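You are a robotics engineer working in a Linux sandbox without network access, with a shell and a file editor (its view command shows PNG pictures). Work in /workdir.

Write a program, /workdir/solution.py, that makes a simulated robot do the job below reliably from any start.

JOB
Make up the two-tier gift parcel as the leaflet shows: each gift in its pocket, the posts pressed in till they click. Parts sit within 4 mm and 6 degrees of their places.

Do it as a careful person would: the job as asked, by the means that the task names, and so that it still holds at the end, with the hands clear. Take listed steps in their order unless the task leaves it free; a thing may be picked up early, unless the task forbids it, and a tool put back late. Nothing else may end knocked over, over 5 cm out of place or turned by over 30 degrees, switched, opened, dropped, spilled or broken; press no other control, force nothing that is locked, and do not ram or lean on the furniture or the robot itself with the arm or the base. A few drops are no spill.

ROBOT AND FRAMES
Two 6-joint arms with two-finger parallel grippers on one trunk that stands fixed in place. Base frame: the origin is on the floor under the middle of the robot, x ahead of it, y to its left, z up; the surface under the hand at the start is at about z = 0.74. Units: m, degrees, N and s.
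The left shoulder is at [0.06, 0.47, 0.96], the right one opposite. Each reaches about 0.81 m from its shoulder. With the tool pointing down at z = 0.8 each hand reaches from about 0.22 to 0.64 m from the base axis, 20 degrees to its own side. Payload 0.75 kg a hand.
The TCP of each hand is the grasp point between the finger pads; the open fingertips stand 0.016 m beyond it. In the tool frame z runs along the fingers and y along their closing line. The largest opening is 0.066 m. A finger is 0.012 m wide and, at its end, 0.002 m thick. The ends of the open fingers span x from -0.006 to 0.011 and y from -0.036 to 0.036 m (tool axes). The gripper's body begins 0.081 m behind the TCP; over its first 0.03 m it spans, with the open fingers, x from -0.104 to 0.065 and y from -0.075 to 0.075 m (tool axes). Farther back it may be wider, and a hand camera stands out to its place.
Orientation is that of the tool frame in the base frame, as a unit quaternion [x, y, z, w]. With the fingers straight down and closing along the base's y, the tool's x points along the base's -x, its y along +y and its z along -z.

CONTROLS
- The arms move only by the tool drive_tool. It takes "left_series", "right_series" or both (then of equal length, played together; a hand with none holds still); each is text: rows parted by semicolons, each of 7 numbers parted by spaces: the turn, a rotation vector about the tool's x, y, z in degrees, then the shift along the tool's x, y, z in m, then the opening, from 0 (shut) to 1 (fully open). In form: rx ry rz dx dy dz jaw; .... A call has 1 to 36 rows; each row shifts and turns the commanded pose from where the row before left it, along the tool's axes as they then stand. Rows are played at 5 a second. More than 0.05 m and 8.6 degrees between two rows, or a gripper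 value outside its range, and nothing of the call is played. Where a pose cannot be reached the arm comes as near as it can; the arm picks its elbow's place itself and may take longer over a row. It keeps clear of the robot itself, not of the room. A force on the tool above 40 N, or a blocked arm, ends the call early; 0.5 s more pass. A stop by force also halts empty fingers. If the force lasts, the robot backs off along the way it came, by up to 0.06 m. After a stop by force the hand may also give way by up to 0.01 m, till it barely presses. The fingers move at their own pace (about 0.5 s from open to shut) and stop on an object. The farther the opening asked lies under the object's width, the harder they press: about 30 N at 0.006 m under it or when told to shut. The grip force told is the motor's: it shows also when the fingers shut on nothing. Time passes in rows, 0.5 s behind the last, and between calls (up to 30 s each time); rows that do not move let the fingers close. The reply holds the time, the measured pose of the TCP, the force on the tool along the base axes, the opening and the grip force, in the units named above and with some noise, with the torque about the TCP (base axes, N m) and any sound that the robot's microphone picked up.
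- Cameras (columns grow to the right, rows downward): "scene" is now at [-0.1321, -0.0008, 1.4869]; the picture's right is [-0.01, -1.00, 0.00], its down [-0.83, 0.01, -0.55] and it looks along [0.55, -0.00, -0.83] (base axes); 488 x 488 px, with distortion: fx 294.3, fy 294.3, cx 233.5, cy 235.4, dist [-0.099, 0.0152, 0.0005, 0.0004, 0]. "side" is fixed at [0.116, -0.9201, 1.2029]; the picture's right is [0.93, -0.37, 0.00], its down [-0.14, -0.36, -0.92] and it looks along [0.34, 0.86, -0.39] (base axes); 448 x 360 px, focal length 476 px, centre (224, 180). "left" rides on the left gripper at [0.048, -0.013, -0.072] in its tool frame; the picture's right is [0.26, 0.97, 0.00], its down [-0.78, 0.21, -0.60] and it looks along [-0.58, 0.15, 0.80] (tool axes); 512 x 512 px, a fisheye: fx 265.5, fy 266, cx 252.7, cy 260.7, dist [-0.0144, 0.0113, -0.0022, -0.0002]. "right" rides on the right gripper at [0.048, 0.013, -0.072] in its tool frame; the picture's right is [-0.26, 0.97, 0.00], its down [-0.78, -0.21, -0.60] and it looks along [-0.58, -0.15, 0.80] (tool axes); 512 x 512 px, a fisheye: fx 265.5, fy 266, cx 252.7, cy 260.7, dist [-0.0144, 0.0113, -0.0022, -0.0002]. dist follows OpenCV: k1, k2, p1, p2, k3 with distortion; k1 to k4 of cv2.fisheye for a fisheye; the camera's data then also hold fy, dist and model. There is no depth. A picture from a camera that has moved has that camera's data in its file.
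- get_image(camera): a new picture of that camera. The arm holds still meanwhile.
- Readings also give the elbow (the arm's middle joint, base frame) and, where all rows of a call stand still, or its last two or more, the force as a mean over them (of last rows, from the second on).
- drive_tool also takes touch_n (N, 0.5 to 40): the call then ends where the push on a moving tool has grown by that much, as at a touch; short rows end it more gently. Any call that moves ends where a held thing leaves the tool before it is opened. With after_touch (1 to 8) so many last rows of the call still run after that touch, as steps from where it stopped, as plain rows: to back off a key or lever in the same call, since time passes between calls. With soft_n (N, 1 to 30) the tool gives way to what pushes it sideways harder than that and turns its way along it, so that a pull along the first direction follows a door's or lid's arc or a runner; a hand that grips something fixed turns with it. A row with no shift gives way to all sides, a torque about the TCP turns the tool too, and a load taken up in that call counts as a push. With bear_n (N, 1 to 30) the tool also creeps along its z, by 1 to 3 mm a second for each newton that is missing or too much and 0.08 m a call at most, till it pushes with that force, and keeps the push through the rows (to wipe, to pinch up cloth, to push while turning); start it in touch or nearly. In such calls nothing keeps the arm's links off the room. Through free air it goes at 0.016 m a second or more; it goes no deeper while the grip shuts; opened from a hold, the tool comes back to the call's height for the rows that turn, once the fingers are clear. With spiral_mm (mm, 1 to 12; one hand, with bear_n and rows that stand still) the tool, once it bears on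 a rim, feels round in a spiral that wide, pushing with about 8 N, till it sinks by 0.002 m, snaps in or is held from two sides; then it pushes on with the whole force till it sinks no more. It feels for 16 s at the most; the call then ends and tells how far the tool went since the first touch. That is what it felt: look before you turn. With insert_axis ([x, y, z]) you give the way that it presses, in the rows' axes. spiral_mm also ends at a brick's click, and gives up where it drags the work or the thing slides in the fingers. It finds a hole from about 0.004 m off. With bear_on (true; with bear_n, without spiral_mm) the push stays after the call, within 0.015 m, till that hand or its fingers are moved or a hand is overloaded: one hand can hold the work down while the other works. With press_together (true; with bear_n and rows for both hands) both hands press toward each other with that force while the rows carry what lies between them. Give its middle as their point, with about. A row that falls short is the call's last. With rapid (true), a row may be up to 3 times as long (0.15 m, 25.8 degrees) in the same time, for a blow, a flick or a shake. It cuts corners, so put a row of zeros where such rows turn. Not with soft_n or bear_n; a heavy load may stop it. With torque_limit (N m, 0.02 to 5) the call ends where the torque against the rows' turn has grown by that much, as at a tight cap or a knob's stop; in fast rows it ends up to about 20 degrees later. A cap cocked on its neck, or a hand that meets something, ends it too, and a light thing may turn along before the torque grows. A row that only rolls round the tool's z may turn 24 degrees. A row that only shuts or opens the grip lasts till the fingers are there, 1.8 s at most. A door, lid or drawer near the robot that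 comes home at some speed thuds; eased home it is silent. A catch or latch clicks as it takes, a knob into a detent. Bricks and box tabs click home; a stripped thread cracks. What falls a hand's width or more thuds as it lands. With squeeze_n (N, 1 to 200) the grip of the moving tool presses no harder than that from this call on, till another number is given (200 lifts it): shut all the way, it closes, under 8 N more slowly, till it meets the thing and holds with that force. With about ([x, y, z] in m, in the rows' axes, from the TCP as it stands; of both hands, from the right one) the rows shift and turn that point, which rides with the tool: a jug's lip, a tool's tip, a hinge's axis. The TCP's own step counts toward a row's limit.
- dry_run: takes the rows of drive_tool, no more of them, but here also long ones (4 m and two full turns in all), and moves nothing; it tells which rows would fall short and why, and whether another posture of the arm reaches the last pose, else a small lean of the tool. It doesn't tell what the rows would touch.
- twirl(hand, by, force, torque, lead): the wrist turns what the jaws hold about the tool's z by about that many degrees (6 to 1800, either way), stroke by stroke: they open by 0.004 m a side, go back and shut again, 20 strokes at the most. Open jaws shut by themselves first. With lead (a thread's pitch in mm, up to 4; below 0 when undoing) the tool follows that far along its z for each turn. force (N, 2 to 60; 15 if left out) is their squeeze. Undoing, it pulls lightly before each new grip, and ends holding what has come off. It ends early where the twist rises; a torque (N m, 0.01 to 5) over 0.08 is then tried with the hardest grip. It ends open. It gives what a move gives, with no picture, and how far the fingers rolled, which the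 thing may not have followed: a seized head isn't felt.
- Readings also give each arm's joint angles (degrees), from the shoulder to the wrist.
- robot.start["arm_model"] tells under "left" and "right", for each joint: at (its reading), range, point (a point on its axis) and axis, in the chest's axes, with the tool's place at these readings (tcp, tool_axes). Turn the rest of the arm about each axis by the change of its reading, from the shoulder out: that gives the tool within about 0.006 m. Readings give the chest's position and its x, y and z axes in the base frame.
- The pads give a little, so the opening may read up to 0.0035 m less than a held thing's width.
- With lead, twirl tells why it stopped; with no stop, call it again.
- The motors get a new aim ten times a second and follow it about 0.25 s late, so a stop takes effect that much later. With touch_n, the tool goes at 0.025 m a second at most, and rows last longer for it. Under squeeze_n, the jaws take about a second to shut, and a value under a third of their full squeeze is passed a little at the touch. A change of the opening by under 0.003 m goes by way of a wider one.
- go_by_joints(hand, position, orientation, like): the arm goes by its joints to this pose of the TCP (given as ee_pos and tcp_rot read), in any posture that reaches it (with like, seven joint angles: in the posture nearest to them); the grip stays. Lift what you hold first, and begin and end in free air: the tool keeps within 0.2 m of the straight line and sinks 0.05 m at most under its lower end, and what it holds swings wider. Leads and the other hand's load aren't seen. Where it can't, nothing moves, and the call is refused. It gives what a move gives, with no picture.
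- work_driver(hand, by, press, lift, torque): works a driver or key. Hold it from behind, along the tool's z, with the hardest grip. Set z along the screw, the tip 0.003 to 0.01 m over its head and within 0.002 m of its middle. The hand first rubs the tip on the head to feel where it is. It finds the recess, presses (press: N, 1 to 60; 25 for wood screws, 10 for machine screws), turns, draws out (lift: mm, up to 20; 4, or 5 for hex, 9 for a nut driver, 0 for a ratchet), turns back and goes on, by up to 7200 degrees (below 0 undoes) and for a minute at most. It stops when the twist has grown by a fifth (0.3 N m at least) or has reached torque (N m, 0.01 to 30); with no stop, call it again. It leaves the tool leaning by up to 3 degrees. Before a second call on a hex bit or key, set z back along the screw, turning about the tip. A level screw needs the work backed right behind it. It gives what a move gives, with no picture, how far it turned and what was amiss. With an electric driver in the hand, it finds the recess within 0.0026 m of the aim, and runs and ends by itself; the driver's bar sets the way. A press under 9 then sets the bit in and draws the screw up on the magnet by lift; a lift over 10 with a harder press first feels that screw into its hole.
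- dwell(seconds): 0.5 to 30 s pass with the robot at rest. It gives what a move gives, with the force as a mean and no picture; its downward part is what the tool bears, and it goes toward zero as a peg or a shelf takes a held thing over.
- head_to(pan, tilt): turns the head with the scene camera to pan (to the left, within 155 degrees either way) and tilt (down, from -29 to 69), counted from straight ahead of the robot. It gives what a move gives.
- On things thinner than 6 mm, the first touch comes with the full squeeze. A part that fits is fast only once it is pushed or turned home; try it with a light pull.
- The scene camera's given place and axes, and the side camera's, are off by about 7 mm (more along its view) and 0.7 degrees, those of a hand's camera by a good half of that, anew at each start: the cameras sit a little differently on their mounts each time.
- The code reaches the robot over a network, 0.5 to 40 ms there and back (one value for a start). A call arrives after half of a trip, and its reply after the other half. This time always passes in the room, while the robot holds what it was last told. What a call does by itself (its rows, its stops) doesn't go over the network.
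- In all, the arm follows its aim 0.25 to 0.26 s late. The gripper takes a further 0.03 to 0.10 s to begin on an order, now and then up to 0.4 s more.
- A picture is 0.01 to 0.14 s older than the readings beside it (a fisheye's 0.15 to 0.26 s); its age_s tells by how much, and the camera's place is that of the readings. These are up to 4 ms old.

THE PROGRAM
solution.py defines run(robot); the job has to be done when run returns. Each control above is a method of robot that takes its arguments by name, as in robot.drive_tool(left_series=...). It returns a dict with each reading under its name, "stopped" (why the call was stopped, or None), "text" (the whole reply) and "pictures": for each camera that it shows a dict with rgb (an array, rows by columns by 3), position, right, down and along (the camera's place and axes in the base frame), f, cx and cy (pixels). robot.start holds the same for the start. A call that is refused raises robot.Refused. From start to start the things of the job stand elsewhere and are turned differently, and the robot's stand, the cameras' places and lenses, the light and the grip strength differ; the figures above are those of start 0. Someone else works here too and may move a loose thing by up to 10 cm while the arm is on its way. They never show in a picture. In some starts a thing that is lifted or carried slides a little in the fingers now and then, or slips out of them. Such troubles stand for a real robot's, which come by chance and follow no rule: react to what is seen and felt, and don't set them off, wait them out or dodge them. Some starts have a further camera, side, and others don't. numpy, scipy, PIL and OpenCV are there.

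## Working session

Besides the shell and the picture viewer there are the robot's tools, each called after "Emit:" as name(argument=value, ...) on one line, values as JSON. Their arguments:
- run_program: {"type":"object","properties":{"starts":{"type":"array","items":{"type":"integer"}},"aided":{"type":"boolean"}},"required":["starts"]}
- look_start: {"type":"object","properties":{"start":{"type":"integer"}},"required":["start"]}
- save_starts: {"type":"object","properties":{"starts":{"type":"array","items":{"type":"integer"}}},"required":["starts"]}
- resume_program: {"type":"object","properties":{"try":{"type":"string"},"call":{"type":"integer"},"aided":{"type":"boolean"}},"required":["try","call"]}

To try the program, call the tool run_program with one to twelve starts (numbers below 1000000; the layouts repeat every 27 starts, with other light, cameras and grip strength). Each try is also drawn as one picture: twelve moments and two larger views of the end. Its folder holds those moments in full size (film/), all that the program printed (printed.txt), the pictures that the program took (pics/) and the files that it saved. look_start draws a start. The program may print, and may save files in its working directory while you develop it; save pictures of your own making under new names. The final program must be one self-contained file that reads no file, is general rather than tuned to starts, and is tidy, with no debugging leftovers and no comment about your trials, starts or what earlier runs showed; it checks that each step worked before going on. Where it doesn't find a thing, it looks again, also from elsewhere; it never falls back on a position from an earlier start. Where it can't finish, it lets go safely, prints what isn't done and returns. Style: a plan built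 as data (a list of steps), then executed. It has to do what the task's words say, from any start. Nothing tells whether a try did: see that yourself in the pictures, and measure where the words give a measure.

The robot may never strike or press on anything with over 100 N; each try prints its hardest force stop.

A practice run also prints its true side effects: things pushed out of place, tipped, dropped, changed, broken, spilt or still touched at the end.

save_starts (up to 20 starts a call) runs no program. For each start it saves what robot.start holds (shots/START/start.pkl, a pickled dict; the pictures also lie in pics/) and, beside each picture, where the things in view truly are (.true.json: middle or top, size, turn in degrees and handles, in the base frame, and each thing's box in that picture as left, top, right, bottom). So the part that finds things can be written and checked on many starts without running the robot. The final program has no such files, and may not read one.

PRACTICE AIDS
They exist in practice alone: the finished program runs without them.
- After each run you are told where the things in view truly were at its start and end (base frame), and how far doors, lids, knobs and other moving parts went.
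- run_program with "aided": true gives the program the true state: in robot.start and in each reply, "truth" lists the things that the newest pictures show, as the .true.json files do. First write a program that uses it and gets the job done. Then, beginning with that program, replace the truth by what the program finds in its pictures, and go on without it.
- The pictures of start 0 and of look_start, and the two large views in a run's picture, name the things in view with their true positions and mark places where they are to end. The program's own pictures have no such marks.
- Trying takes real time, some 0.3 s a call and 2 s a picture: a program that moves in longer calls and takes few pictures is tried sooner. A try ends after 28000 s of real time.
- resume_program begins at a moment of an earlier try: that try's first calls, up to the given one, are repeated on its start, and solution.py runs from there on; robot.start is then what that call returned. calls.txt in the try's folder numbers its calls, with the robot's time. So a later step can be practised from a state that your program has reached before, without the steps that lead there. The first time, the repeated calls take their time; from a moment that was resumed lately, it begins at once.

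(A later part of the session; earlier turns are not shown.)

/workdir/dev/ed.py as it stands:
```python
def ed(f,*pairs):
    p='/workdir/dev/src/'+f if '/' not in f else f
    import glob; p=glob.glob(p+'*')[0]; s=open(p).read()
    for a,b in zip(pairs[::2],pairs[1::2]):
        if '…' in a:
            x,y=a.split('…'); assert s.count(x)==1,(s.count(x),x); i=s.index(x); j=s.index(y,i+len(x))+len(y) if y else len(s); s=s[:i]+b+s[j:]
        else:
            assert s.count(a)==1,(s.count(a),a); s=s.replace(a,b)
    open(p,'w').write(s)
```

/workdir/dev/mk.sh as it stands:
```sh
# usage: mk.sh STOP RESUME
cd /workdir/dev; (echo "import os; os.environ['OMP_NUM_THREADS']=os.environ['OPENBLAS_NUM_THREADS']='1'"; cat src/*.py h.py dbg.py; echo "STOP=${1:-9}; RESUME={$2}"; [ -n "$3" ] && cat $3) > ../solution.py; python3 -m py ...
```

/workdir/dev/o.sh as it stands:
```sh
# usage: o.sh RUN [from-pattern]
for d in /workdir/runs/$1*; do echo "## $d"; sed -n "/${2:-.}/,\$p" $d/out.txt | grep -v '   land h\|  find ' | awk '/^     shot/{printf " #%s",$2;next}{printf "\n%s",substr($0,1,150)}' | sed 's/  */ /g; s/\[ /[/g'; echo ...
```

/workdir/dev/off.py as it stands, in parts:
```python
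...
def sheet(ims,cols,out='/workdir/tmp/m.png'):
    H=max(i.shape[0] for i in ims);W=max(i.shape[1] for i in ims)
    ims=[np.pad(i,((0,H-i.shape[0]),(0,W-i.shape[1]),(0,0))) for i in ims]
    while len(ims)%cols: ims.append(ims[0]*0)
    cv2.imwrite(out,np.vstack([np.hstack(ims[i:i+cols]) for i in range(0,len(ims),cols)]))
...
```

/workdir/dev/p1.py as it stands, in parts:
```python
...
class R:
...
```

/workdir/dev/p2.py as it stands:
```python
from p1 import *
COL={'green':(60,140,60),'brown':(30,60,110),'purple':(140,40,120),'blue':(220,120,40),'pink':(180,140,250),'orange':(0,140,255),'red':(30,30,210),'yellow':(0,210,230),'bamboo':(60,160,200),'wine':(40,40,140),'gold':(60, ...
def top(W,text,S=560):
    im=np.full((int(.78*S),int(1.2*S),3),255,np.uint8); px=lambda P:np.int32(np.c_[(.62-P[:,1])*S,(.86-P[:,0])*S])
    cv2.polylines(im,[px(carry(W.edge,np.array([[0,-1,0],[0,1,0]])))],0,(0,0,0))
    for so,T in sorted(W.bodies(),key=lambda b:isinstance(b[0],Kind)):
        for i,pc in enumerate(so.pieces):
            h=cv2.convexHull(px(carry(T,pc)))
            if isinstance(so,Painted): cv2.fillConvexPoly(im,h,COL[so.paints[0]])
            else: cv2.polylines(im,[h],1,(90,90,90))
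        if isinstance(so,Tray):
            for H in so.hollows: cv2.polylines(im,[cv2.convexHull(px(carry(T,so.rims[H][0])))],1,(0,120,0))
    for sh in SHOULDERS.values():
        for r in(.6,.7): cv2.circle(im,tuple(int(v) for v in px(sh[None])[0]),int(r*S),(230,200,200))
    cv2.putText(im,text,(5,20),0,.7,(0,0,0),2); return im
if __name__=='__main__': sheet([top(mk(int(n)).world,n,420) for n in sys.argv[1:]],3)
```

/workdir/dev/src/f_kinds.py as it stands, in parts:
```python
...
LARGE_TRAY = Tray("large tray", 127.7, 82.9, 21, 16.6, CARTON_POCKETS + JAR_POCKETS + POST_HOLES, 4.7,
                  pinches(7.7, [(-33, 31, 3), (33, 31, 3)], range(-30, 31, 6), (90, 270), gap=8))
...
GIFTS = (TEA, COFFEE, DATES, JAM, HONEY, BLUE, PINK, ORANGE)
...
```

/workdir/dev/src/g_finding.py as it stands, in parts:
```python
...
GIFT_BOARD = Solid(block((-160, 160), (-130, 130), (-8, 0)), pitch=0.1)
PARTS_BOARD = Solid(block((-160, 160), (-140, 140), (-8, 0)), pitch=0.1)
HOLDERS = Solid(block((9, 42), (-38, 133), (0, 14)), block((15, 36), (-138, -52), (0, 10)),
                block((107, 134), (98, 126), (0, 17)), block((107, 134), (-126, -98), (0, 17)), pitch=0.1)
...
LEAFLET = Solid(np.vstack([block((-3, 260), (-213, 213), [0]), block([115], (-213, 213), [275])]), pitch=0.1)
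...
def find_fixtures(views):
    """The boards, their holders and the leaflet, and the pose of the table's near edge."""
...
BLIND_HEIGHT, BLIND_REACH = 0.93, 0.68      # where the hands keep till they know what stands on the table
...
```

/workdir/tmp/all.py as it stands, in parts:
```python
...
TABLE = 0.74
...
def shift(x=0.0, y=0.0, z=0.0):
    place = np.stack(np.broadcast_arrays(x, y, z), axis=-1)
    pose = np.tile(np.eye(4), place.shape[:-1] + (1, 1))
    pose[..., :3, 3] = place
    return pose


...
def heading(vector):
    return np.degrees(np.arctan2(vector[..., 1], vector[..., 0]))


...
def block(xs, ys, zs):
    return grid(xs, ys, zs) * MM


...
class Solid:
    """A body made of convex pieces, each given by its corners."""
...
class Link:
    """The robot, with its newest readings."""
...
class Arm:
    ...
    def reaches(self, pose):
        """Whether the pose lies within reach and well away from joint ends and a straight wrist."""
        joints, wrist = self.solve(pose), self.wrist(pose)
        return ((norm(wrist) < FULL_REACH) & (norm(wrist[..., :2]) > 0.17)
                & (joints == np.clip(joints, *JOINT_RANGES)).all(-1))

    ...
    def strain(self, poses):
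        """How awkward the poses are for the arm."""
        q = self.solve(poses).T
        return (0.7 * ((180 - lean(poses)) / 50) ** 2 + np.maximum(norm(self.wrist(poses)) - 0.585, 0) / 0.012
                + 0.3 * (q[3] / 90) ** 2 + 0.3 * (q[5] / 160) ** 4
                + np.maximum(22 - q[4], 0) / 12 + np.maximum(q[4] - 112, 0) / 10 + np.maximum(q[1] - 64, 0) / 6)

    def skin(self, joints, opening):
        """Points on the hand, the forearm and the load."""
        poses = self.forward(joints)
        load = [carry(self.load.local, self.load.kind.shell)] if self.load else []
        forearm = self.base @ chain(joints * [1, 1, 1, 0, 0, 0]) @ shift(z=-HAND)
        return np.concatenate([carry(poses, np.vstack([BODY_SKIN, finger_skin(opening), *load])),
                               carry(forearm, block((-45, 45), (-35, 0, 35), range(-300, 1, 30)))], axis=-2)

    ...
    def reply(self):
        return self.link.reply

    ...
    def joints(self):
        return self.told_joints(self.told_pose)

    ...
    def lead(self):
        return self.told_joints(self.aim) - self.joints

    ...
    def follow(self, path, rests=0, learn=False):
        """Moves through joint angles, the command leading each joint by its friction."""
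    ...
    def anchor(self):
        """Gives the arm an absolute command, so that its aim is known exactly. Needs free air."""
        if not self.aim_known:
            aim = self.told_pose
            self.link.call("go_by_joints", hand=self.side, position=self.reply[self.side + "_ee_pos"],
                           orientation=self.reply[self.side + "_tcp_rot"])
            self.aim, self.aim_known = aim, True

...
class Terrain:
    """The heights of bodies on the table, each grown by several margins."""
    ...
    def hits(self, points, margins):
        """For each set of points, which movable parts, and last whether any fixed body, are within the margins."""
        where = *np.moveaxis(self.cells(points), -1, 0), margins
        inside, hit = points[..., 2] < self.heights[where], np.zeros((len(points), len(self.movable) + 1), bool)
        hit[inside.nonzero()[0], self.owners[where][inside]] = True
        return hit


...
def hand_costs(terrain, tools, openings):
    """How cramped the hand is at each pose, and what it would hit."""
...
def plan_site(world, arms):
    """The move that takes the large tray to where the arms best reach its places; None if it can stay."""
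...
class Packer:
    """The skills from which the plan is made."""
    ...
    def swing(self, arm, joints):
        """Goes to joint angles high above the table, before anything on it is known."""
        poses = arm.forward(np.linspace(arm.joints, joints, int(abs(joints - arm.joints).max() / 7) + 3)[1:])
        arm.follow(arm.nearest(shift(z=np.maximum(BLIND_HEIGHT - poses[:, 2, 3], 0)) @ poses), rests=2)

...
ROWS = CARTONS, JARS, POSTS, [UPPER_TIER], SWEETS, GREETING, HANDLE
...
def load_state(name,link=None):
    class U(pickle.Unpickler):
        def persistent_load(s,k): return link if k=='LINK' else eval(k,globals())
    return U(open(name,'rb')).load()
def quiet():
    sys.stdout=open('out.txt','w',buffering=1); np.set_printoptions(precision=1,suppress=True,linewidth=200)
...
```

View /workdir/tmp/m.png

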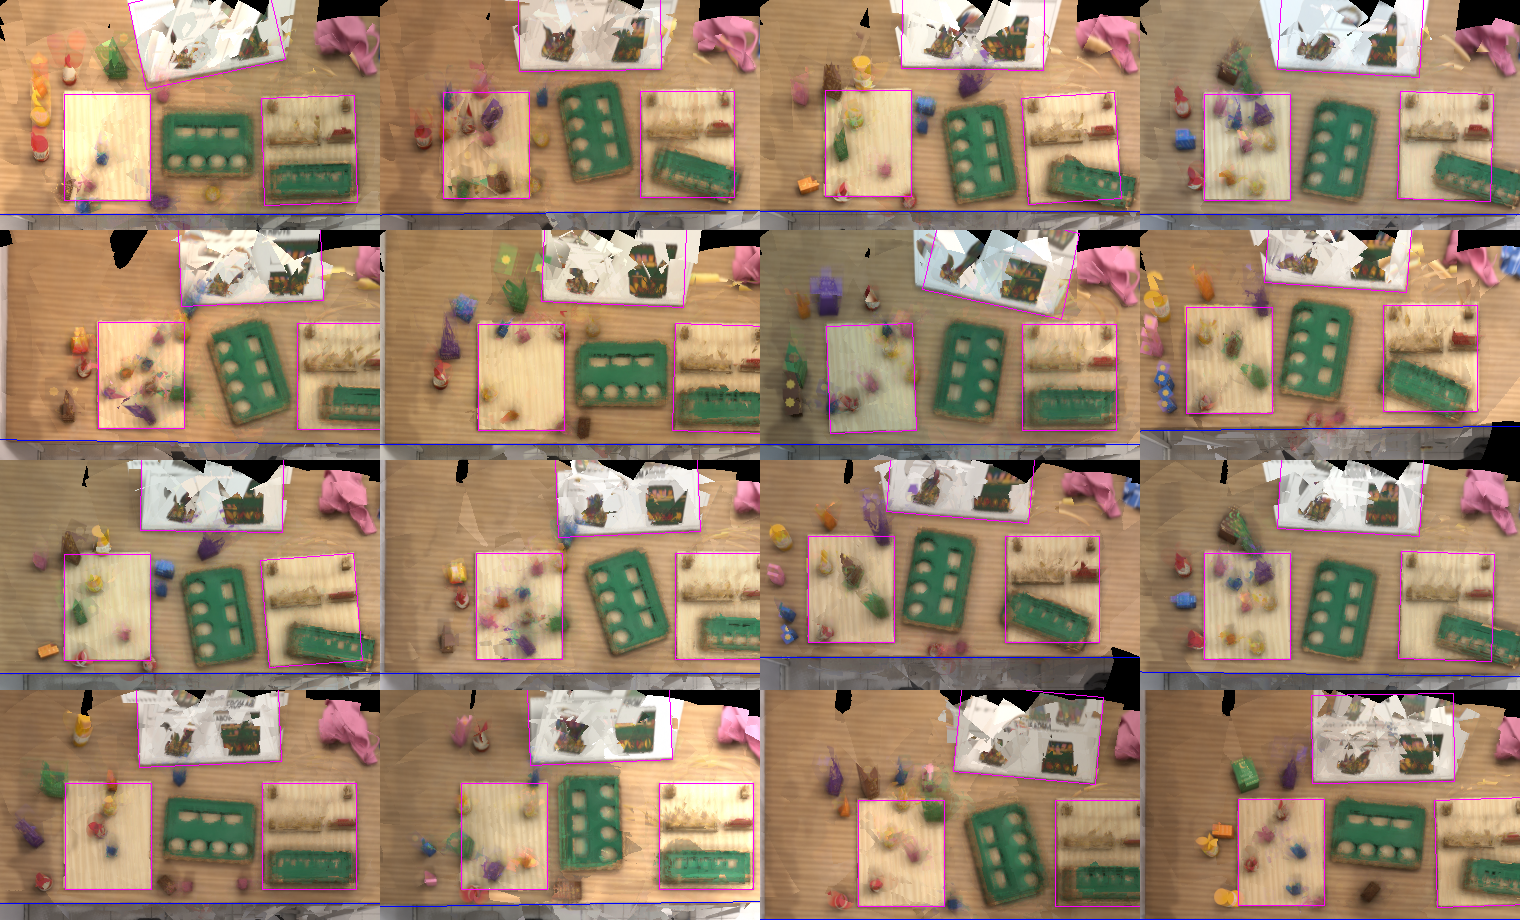

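```bash
cd /workdir/dev; cat > e1.py <<'EOF'
from ed import ed
ed('g_','MAP_XS > x + 0.185','MAP_XS > x + 0.172','(-210, 210), yaws, TABLE','(-210, 210), 1.5 * yaws, TABLE','block((-3, 260), (-213, 213)','block((2, 265), (-213, 213)','block([115], (-213','block([120], (-213')
ed('j_','''        world.fixtures, world.edge = find_fixtures(views)
''','''        fixtures, edge = find_fixtures(views)
        if world.under_way:
            del fixtures[LEAFLET]
        else:
            world.edge = edge
        world.fixtures.update(fixtures)
''')
EOF
python3 e1.py; sh o.sh 036_start83 "CP 124 cof" | head -16 | cut -c1-130;  sh o.sh 036_start90 "CP 237 date" | head -17 | cut -c1-130; sh o.sh 036_start90 "CP 997" | head -9 | cut -c1-130
```

```text
## /workdir/runs/036_start83

== CP 124 coffee carton t 271.6 cpu 58 21:21:01
 FILL coffee carton left cost 16.9 w56 (371 422 l0 y1) tilt 54 (630 0 l0 y45) tilt 54 
 refit coffee carton 1 0.72 [-0.4 0.7 0.4 0.4 0.1 0.1] #12
 at grasp [2.4 2.2 -0.4 0.4 -0.2 0.1] F 2.5
 closed 53.9 of 56.0 [3.3 2.3 -0.5 0.4 -0.4 0.4]
 in hand 1 0.67 [-3.8 0.7 5.3 0. 4.2 -0.1] w 53.9 loose #13
 set down, short -2.5
 refit coffee carton 1 0.77 [0. 0.9 1.9 -0. 0.4 0.2] #14
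 FILL coffee carton right cost 8.4 w34 (631 0 l0 y45) tilt 42 (458 -92 l0 y15) tilt 42 
 refit coffee carton 1 0.81 [0.5 1.3 -1. 0.2 0.1 -0.1] #15
 at grasp [3.1 1.7 24.8 0.9 -1.3 0.1] F 5.4
 closed 0.2 of 34.0 [2.2 3.6 24.5 1.2 -1.4 0.3]
Could not put the cartons in the back row: the fingers missed the coffee carton.
== CP 157 find the parts t 342.4 cpu 65 21:21:44
## /workdir/runs/036_start90

== CP 237 date carton t 471.9 cpu 69 21:23:02
 FILL date carton left cost 14.1 w34 (550 418 l1 y94) tilt 1 (512 144 l0 y60) tilt 0 
 refit date carton 1 0.69 [0.1 -0.2 0.2 0. 0.5 0. ] #63
 at grasp [1. 0.8 -0.9 0.2 -0.2 -0.5] F 2.4
 closed 32.8 of 34.0 [1.2 0.9 -1.2 0.2 -0.3 -0.5]
 in hand 1 0.52 [-0.5 0.6 11.4 -0.1 1.2 0.2] w 32.7 loose #64
 set down, short -2.6
 refit date carton 1 0.79 [-5.1 -3.8 -3.1 -5.4 8.3 -0.5] loose #65
 FILL date carton right cost 12.9 w34 (506 141 l10 y60) tilt 51 (608 -186 l0 y0) tilt 60 
 refit date carton 1 0.79 [5.9 4.5 4.1 5.4 -8.7 0.7] loose unsettled #66
 at grasp [-11. 1.8 -5.6 -1.9 2.6 2.6] F 3.7
 closed 33.5 of 34.0 [-10.9 3. -5. -1.5 2.2 2.7]
 in hand 1 0.69 [-2.9 0.1 0.8 0.1 -0.1 -0.1] w 33.0 #67
 set down, short -1.0
 refit date carton 1 0.79 [0.1 -1.1 -0.4 0. -0.1 -2.6] #68
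## /workdir/runs/036_start90

== CP 997 blue sweet carton t 1686.9 cpu 160 21:36:21
 FILL blue sweet carton left cost 11.3 w28 (665 378 l90 y147) tilt 30 (354 174 l90 y0) tilt 30 
 ASTRAY [0.2 0.8 -2.2 -0.4 1.1 0.8]
 refit blue sweet carton 1 0.82 [0.7 -0.2 0.3 0. 0.1 -0.1] #230
 at grasp [1.1 -0.5 0. -0.1 -0.1 0.3] F 1.6
 closed 27.5 of 28.0 [1.6 0. 0.4 -0.1 -0.2 0.3]
Could not put the sweets in the small tray: stopped in row 8 (left hand): the held thing left the tool; the commanded pose is now 
```

```bash
cd /workdir/dev; grep "SITE" ../runs/036_start{83,90}/out.txt; cat > p3.py <<'EOF'
from p2 import *
ims=[]
for st,n in (83,78),(90,109):
    p=load_state('/workdir/runs/036_start%d/cp/%d.pkl'%(st,n),Link(R(0))); W=p.world
    m=plan_site(W,p.arms); S,C=plan_site.note
    print('stay %.1f'%C[0],*['(%.0f %.0f %.0f) %.1f'%(*S[i][:2,3]*1e3,heading(S[i][:3,0]),C[i]) for i in np.argsort(C)[:14]])
    ims.append(top(W,str(st)))
    print([ (a.base[:3,3]*1e3,a.offsets) for a in p.arms])
sheet(ims,2)
EOF
python3 p3.py
cat > x5.py <<'EOF'
def run(robot):
    quiet(); p=Packer(robot); a=p.arms[0]; a.anchor()
    p.swing(a,np.array([15,45,50,0,15,0.]))
    for q2,q3 in (60,36),(64,36),(66,36),(67,36),(68,36),(69,36),(69,30),(69,27),(69,24),(66,24),(66,20),(66,28),(69.8,34):
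        q=np.array([15,q2,q3,0,15,0.])
        try: a.follow(np.linspace(a.joints,q,6)[1:],2)
        except Trouble as e: print('T',e); a.anchor()
        print(q2,q3,a.joints[1:5],a.reply['left_joint angles'][1:4:2],a.lead[1:3],[l[:200] for l in a.reply['text'].splitlines() if ':' not in l[:25] or 'row' in l])
EOF
sh mk.sh 99 "" x5.py
```

```text
../runs/036_start83/out.txt: SITE large tray right cost 11.6 w8 (487 -117 l0 y-162) tilt 0 (448 -60 l0 y-165) tilt 0 
../runs/036_start90/out.txt: SITE large tray right cost 12.8 w8 (480 -95 l0 y-90) tilt 6 (455 -74 l0 y-150) tilt 6 ['honey jar']
../runs/036_start90/out.txt: SITE large tray right cost 10.8 w8 (480 -95 l0 y-90) tilt 6 (455 -74 l0 y-150) tilt 6 
stay 173.4 (433 -30 180) 11.2 (448 -60 -165) 11.6 (458 -80 -150) 11.7 (453 -90 -135) 15.1 (448 -70 -165) 15.1 (458 -90 -150) 15.3 (433 -40 180) 16.6 (388 -70 -90) 20.0 (458 -100 -150) 21.2 (388 -80 -90) 34.5 (448 -80 -165) 38.3 (388 -90 -90) 41.4 (453 -100 -135) 42.0 (458 -110 -150) 47.9
[(array([ 55.93, 471.93, 957.69]), array([-0.68,  0.21, -0.84,  0.12, -1.27, -0.02])), (array([  65.63, -471.04,  958.45]), array([-0.22, -0.26, -0.24, -0.52,  3.04, -0.71]))]
stay 150.8 (425 -24 180) 7.9 (445 -54 -165) 10.1 (455 -74 -150) 10.8 (430 -34 180) 12.1 (455 -84 -150) 12.1 (445 -64 -165) 12.2 (445 -74 -165) 15.1 (455 -94 -150) 15.6 (430 -44 180) 16.5 (385 -74 -90) 19.0 (385 -84 -90) 33.7 (385 -94 -90) 38.7 (445 -84 -165) 38.7 (425 -24 0) 38.8
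[(array([ 56.15, 469.55, 959.17]), array([-0.54,  0.31,  0.46,  1.79, -0.97,  0.82])), (array([  63.76, -469.73,  957.84]), array([-0.57, -0.16,  0.33,  1.52,  1.63, -4.48]))]
```

Emit:
run_program(starts=[83], aided=true)

```text
start 83: the program crashed; ended at 7 s after 2 calls; force stops 1, the hardest at 40 N; side effects: none; picture: runs/037_start83/film.png
truly, at the start (base frame, m): large rattan tray middle [0.487, -0.112, 0.756], turned -161.0 degrees; tea carton middle [0.421, 0.088, 0.786], turned -76.0 degrees; coffee carton middle [0.367, 0.426, 0.778], turned 1.0 degrees; date carton middle [0.359, 0.183, 0.786], turned -144.0 degrees; small jam jar middle [0.442, 0.181, 0.776], turned -74.0 degrees; small honey jar middle [0.567, 0.394, 0.762], turned 7.0 degrees; small jam jar middle [0.492, 0.38, 0.768], turned 53.0 degrees; small honey jar middle [0.601, 0.085, 0.776], turned -88.0 degrees; small rattan tray middle [0.394, -0.455, 0.764], turned 88.0 degrees; sweet carton middle [0.511, 0.193, 0.775], turned -33.0 degrees; sweet carton middle [0.428, 0.306, 0.775], turned -48.0 degrees; sweet carton middle [0.485, 0.255, 0.775], turned -79.0 degrees; sweet carton middle [0.583, 0.154, 0.775], turned -74.0 degrees; sweet carton middle [0.675, 0.062, 0.767], turned -123.0 degrees; greeting sign middle [0.507, -0.495, 0.771], turned -90.0 degrees; rattan arch middle [0.602, -0.4, 0.8], turned -90.0 degrees
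truly, at the end (base frame, m): large rattan tray middle [0.487, -0.112, 0.756], turned -161.0 degrees; tea carton middle [0.421, 0.088, 0.786], turned -76.0 degrees; coffee carton middle [0.367, 0.426, 0.778], turned 1.0 degrees; date carton middle [0.359, 0.183, 0.786], turned -144.0 degrees; small jam jar middle [0.442, 0.181, 0.776], turned -74.0 degrees; small honey jar middle [0.567, 0.394, 0.762], turned 7.0 degrees; small jam jar middle [0.492, 0.38, 0.768], turned 53.0 degrees; small honey jar middle [0.601, 0.085, 0.776], turned -88.0 degrees; small rattan tray middle [0.394, -0.455, 0.764], turned 88.0 degrees; sweet carton middle [0.511, 0.193, 0.775], turned -33.0 degrees; sweet carton middle [0.428, 0.306, 0.775], turned -48.0 degrees; sweet carton middle [0.485, 0.255, 0.775], turned -79.0 degrees; sweet carton middle [0.583, 0.154, 0.775], turned -74.0 degrees; sweet carton middle [0.675, 0.062, 0.767], turned -123.0 degrees; greeting sign middle [0.507, -0.495, 0.771], turned -90.0 degrees; rattan arch middle [0.602, -0.4, 0.8], turned -90.0 degrees
Traceback (most recent call last):
  File "solution.py", line 2136, in run
    p.swing(a,np.array([15,45,50,0,15,0.]))
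    ~~~~~~~^^^^^^^^^^^^^^^^^^^^^^^^^^^^^^^^
  File "solution.py", line 1645, in swing
    arm.follow(arm.nearest(shift(z=np.maximum(BLIND_HEIGHT - poses[:, 2, 3], 0)) @ poses), rests=2)
    ~~~~~~~~~~^^^^^^^^^^^^^^^^^^^^^^^^^^^^^^^^^^^^^^^^^^^^^^^^^^^^^^^^^^^^^^^^^^^^^^^^^^^^^^^^^^^^^
  File "solution.py", line 456, in follow
    self.play(commands, rests)
    ~~~~~~~~~^^^^^^^^^^^^^^^^^
  File "solution.py", line 438, in play
    raise Trouble(self.reply["stopped"] or f"the {self.side} arm fell short")
<run_path>.Trouble: stopped in row 30 (left hand): the force on the tool passed its limit at 40 N (the readings are from after the stop); the commanded pose is now the measured one
```

```bash
cd /workdir/dev; cat ../runs/037*/out.txt | cut -c1-330
```

```text
(no output)
```

```bash
cd /workdir/dev; ls ../runs/037*/film | head -30; python3 -c "
import cv2,numpy as np,glob
F=sorted(glob.glob('/workdir/runs/037*/film/*'))
I=[cv2.resize(cv2.imread(f),(500,500)) for f in [F[-1],F[-2],'/workdir/shots/2/pics/000_scene.png']]
cv2.imwrite('/workdir/tmp/m.png',np.hstack(I))"
```

```text
00_0s.png
01_0s.png
02_0s.png
03_7s.png
04_7s.png
05_7s.png
06_7s.png
07_7s.png
08_7s.png
09_7s.png
10_7s.png
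11_7s.png
```

View /workdir/tmp/m.png

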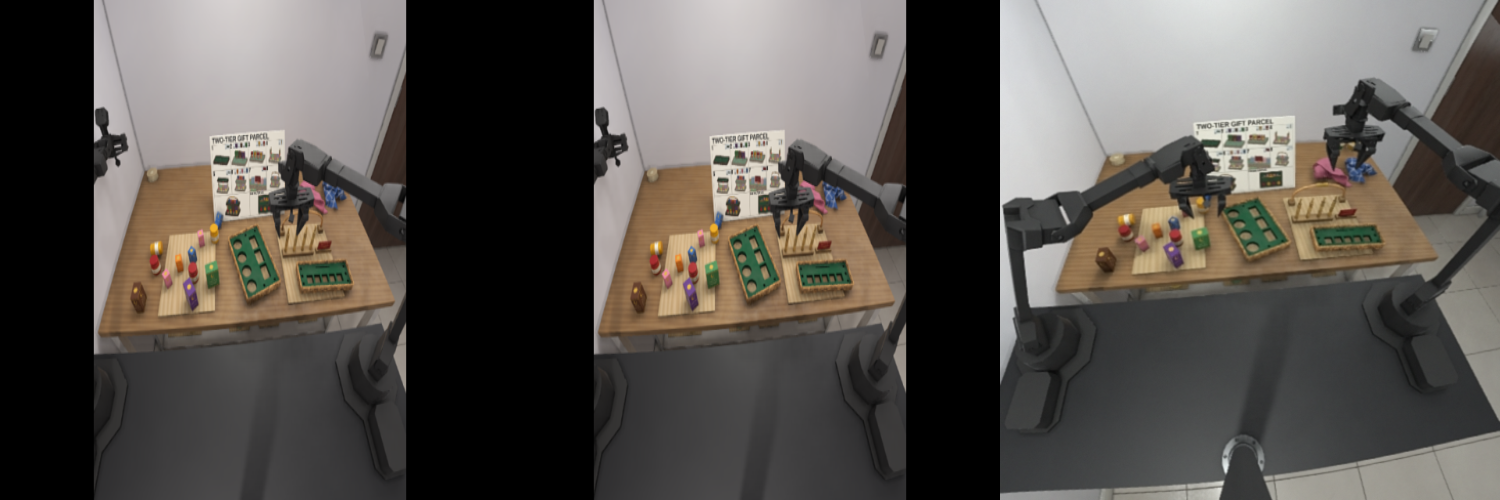

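```bash
cd /workdir/dev; cat > e1.py <<'EOF'
from ed import ed
ed('g_','''

def match(image,''','''WALLS = Solid(*(block((-600, 600), (700 * side, 1000 * side), (0, 900)) for side in (-1, 1)), pitch=0.5)


def match(image,''',
'"""The boards, their holders and the leaflet, and','"""The boards, their holders, the leaflet and what may stand at the table\'s ends; and',
'LEAFLET: leaflet}, edge','LEAFLET: leaflet,\n            WALLS: shift(x, y, TABLE)}, edge',
'BLIND_HEIGHT, BLIND_REACH = 0.93, 0.68 ','BLIND_HEIGHT, BLIND_REACH = 0.93, (0.68, 0.585) ',
'(hand[..., 0].max(1) < BLIND_REACH)','(abs(hand[..., :2]) < BLIND_REACH).all((1, 2))')
ed('h_','not in (GIFT_BOARD, PARTS_BOARD)]\n\n    def terrain','not in (GIFT_BOARD, PARTS_BOARD, WALLS)]\n\n    def terrain',
'not in (HOLDERS, LEAFLET)]','not in (HOLDERS, LEAFLET, WALLS)]')
ed('j_','skin[..., 0].max() < BLIND_REACH','(abs(skin[..., :2]) < BLIND_REACH).all()')
ed('i_','''def filling_costs(arms, sites):…    return total
''','''def row_costs(arm, sites, row, bodies):
    """For each site of the large tray, how awkward it is to fill seats in turn, among bodies at the first site."""
    kind, total = row[0].kind, 0.0
    grasps = [(symmetry @ grasp.pose, grasp.opening, grasp.cost) for symmetry in kind.symmetries for grasp in kind.grasps]
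    poses, openings, extras = map(np.array, zip(*grasps))
    for seat in row:
        tools = seat.in_parcel @ poses
        chosen = (tools[:, 2, 2] < -0.55) & (extras < 1)
        costs = extras[chosen] + hand_costs(Terrain(bodies), sites[0] @ tools[chosen], openings[chosen])[0]
        tools, costs = tools[chosen][np.isfinite(costs)], costs[np.isfinite(costs)]
        least = [(costs + arm.strain(site @ tools))[arm.reaches(site @ tools)].min(initial=6.0) for site in sites]
        total, bodies = total + np.square(least) / 1.5, [*bodies, (kind, sites[0] @ seat.in_parcel)]
    return total


def filling_costs(arms, sites):
    """For each site of the large tray, how awkward it is for the arms to fill the parcel there."""
    bodies, total = [(LARGE_TRAY, sites[0])], 0.0
    for row in ROWS:
        total += np.minimum(*(row_costs(arms[row[0].kind not in GIFTS], sites, order, bodies) for order in (row, row[::-1])))
        bodies += [(seat.kind, sites[0] @ seat.in_parcel) for seat in row]
    return total
''','cost = costs[index] + 2.0 * hits.sum()','cost = costs[index] + 1.2 * hits.sum()')
EOF
python3 e1.py; sed -i 's/\[15,/[-10,/g' x5.py; sh mk.sh 99 "" x5.py; time python3 p3.py | grep stay
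```

```text
stay 173.9 (388 -70 -90) 20.2 (388 -80 -90) 34.8 (388 -90 -90) 41.6 (433 -30 180) 45.6 (388 -70 90) 57.3 (388 -80 90) 57.7 (388 -90 90) 58.3 (418 -90 -75) 60.2 (458 -70 135) 60.5 (418 -90 105) 61.0 (388 -100 90) 61.8 (453 -80 135) 63.3 (388 -110 90) 66.3 (418 -100 105) 66.7
stay 150.8 (385 -74 -90) 19.2 (425 -24 180) 22.7 (385 -84 -90) 34.0 (385 -94 -90) 38.8 (430 -34 180) 46.9 (415 -84 -75) 56.0 (415 -84 105) 57.6 (415 -94 -75) 59.0 (415 -94 105) 62.0 (385 -74 90) 63.1 (385 -104 -90) 65.1 (430 -44 180) 68.5 (425 -24 0) 77.3 (430 -34 0) 77.8
real	0m10.933s
user	0m9.967s
sys	0m0.860s
```

Emit:
run_program(starts=[83], aided=true)

```text
start 83: the program ran to its end; ended at 30 s after 15 calls; force stops 0; side effects: none; picture: runs/038_start83/film.png
truly, at the start (base frame, m): large rattan tray middle [0.487, -0.112, 0.756], turned -161.0 degrees; tea carton middle [0.421, 0.088, 0.786], turned -76.0 degrees; coffee carton middle [0.367, 0.426, 0.778], turned 1.0 degrees; date carton middle [0.359, 0.183, 0.786], turned -144.0 degrees; small jam jar middle [0.442, 0.181, 0.776], turned -74.0 degrees; small honey jar middle [0.567, 0.394, 0.762], turned 7.0 degrees; small jam jar middle [0.492, 0.38, 0.768], turned 53.0 degrees; small honey jar middle [0.601, 0.085, 0.776], turned -88.0 degrees; small rattan tray middle [0.394, -0.455, 0.764], turned 88.0 degrees; sweet carton middle [0.511, 0.193, 0.775], turned -33.0 degrees; sweet carton middle [0.428, 0.306, 0.775], turned -48.0 degrees; sweet carton middle [0.485, 0.255, 0.775], turned -79.0 degrees; sweet carton middle [0.583, 0.154, 0.775], turned -74.0 degrees; sweet carton middle [0.675, 0.062, 0.767], turned -123.0 degrees; greeting sign middle [0.507, -0.495, 0.771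], turned -90.0 degrees; rattan arch middle [0.602, -0.4, 0.8], turned -90.0 degrees
truly, at the end (base frame, m): large rattan tray middle [0.487, -0.112, 0.756], turned -161.0 degrees; tea carton middle [0.421, 0.088, 0.786], turned -76.0 degrees; coffee carton middle [0.367, 0.426, 0.778], turned 1.0 degrees; date carton middle [0.359, 0.183, 0.786], turned -144.0 degrees; small jam jar middle [0.442, 0.181, 0.776], turned -74.0 degrees; small honey jar middle [0.567, 0.394, 0.762], turned 7.0 degrees; small jam jar middle [0.492, 0.38, 0.768], turned 53.0 degrees; small honey jar middle [0.601, 0.085, 0.776], turned -88.0 degrees; small rattan tray middle [0.394, -0.455, 0.764], turned 88.0 degrees; sweet carton middle [0.511, 0.193, 0.775], turned -33.0 degrees; sweet carton middle [0.428, 0.306, 0.775], turned -48.0 degrees; sweet carton middle [0.485, 0.255, 0.775], turned -79.0 degrees; sweet carton middle [0.583, 0.154, 0.775], turned -74.0 degrees; sweet carton middle [0.675, 0.062, 0.767], turned -123.0 degrees; greeting sign middle [0.507, -0.495, 0.771], turned -90.0 degrees; rattan arch middle [0.602, -0.4, 0.8], turned -90.0 degrees
```

```bash
cd /workdir/dev; cat ../runs/038*/out.txt | cut -c1-330
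```

```text
60 36 [59.5 36.5 -1.1 14.7] [59.7, 36.2] [-0.1 -1.4] ["left joints allow a turn about the tool's z of: [170.0, -170.0]"]
64 36 [63.7 36.5  0.1 15. ] [63.9, 36.0] [-0.2 -1.4] ["left joints allow a turn about the tool's z of: [170.0, -170.0]"]
66 36 [65.9 35.9  0.5 15.1] [66.2, 35.4] [-0.4 -0.9] ["left joints allow a turn about the tool's z of: [170.0, -170.0]"]
67 36 [67.  36.3  0.2 14.6] [67.2, 36.0] [-0.5 -0.3] ["left joints allow a turn about the tool's z of: [170.0, -170.0]"]
68 36 [68.  35.9 -0.6 15.2] [68.2, 35.5] [-0.5 -0.8] ["left joints allow a turn about the tool's z of: [170.0, -170.0]"]
69 36 [69.1 36.6 -0.1 14.5] [69.3, 36.2] [-0.6 -0.6] ["left joints allow a turn about the tool's z of: [170.0, -170.0]"]
69 30 [68.4 30.6  0.4 15.3] [68.7, 30.1] [-3.  -1.5] ["left joints allow a turn about the tool's z of: [170.0, -170.0]"]
69 27 [69.3 27.  -1.8 14.9] [69.6, 26.5] [-0.9 -0.8] ["left joints allow a turn about the tool's z of: [170.0, -180.0]"]
69 24 [68.9 23.3  0.6 16.1] [69.3, 22.6] [-3.5 -0.2] ["left joints allow a turn about the tool's z of: [170.0, -170.0]"]
66 24 [65.5 24.9 -0.  14.9] [65.8, 24.3] [-3.1 -0.7] ["left joints allow a turn about the tool's z of: [170.0, -170.0]"]
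66 20 [67.4 20.2  0.4 15.7] [67.8, 19.5] [-1.8 -1.3] ["left joints allow a turn about the tool's z of: [170.0, -170.0]"]
66 28 [64.  29.9  0.5 14. ] [64.3, 29.3] [-1.6 -1.9] ["left joints allow a turn about the tool's z of: [170.0, -170.0]"]
69.8 34 [69.6 34.8 -0.6 14.9] [69.8, 34.4] [-0.3 -0.7] ["left joints allow a turn about the tool's z of: [170.0, -180.0]"]
```

```bash
cd /workdir/dev; sh mk.sh 99 ""; wc -l src/*.py; cat mk.sh; cat src/a_head.py src/b_geometry.py
```

```text
    27 src/a_head.py
    95 src/b_geometry.py
   130 src/c_shapes.py
   272 src/d_arm.py
   171 src/e_vision.py
   283 src/f_kinds.py
   248 src/g_finding.py
   230 src/h_world.py
   156 src/i_planning.py
   464 src/j_packer.py
  2076 total
# usage: mk.sh STOP RESUME
cd /workdir/dev; (echo "import os; os.environ['OMP_NUM_THREADS']=os.environ['OPENBLAS_NUM_THREADS']='1'"; cat src/*.py h.py dbg.py; echo "STOP=${1:-9}; RESUME={$2}"; [ -n "$3" ] && cat $3) > ../solution.py; python3 -m py_compile ../solution.py
"""Makes up the two-tier gift parcel of the leaflet.

Lengths are in metres and angles in degrees; a pose is a 4 x 4 matrix in the base frame.
"""
import contextlib
import copy
import functools
import itertools
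from collections import Counter
from dataclasses import dataclass, replace

import cv2
import numpy as np
from scipy.optimize import least_squares
from scipy.spatial import ConvexHull, cKDTree
from scipy.spatial.transform import Rotation

cv2.setNumThreads(1)

MM = 0.001
TABLE = 0.74


class Trouble(Exception):
    """A step did not work."""


# ---------------------------------------------------------------- geometry

def turn(axis, degrees):
    """Poses turned about axis 'x', 'y' or 'z'."""
    angle = np.radians(degrees)
    i, j = {"x": (1, 2), "y": (2, 0), "z": (0, 1)}[axis]
    pose = np.tile(np.eye(4), np.shape(angle) + (1, 1))
    pose[..., i, i] = pose[..., j, j] = np.cos(angle)
    pose[..., j, i] = np.sin(angle)
    pose[..., i, j] = -np.sin(angle)
    return pose


def shift(x=0.0, y=0.0, z=0.0):
    place = np.stack(np.broadcast_arrays(x, y, z), axis=-1)
    pose = np.tile(np.eye(4), place.shape[:-1] + (1, 1))
    pose[..., :3, 3] = place
    return pose


def inverse(pose):
    return np.linalg.inv(pose)


def carry(pose, points):
    """Points of a body in the outer frame, for one pose or for each of several."""
    moved = np.asarray(points) @ np.swapaxes(pose[..., :3, :3], -1, -2)
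    return moved + (pose[..., None, :3, 3] if np.ndim(points) > 1 else pose[..., :3, 3])


def twist(vector):
    """The pose given by a shift and a rotation vector in radians."""
    pose = np.eye(4)
    pose[:3, :3] = cv2.Rodrigues(np.array(vector[3:], float))[0]
    pose[:3, 3] = vector[:3]
    return pose


def untwist(pose):
    return np.concatenate([pose[..., :3, 3], Rotation.from_matrix(pose[..., :3, :3]).as_rotvec()], axis=-1)


def between(start, goal, count):
    """Poses in even steps from the start to the goal."""
    change = untwist(inverse(start) @ goal)
    return np.array([start @ twist(change * step / count) for step in range(1, count + 1)])


def norm(vectors):
    return np.linalg.norm(vectors, axis=-1)


def unit(vectors):
    return vectors / np.maximum(norm(vectors), 1e-12)[..., None]


def angle_between(a, b):
    cosine = ((a[..., :3, :3] * b[..., :3, :3]).sum((-1, -2)) - 1) / 2
    return np.degrees(np.arccos(np.clip(cosine, -1, 1)))


def lean(pose):
    """The angle between a pose's z axis and the vertical."""
    return np.degrees(np.arccos(np.clip(pose[..., 2, 2], -1, 1)))


def heading(vector):
    return np.degrees(np.arctan2(vector[..., 1], vector[..., 0]))


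def level(pose):
    return shift(*pose[:3, 3]) @ turn("z", heading(pose[:3, 0]))


def grid(*axes):
    return np.stack(np.meshgrid(*axes, indexing="ij"), axis=-1).reshape(-1, len(axes))


def spread(x, y, z, rx, ry, rz):
    """How far a pose may be off, from millimetres and degrees."""
    return np.r_[np.array([x, y, z]) * MM, np.radians([rx, ry, rz])]


def first(pair):
    return pair[0]


def peaks(values, places, count, apart):
    """The places of the highest values, no two of them close together."""
    values, found = values.copy(), []
    while len(found) < count and np.isfinite(values).any():
        found.append(places[values.argmax()])
        values[norm(places - found[-1]) < apart] = -np.inf
    return found
```

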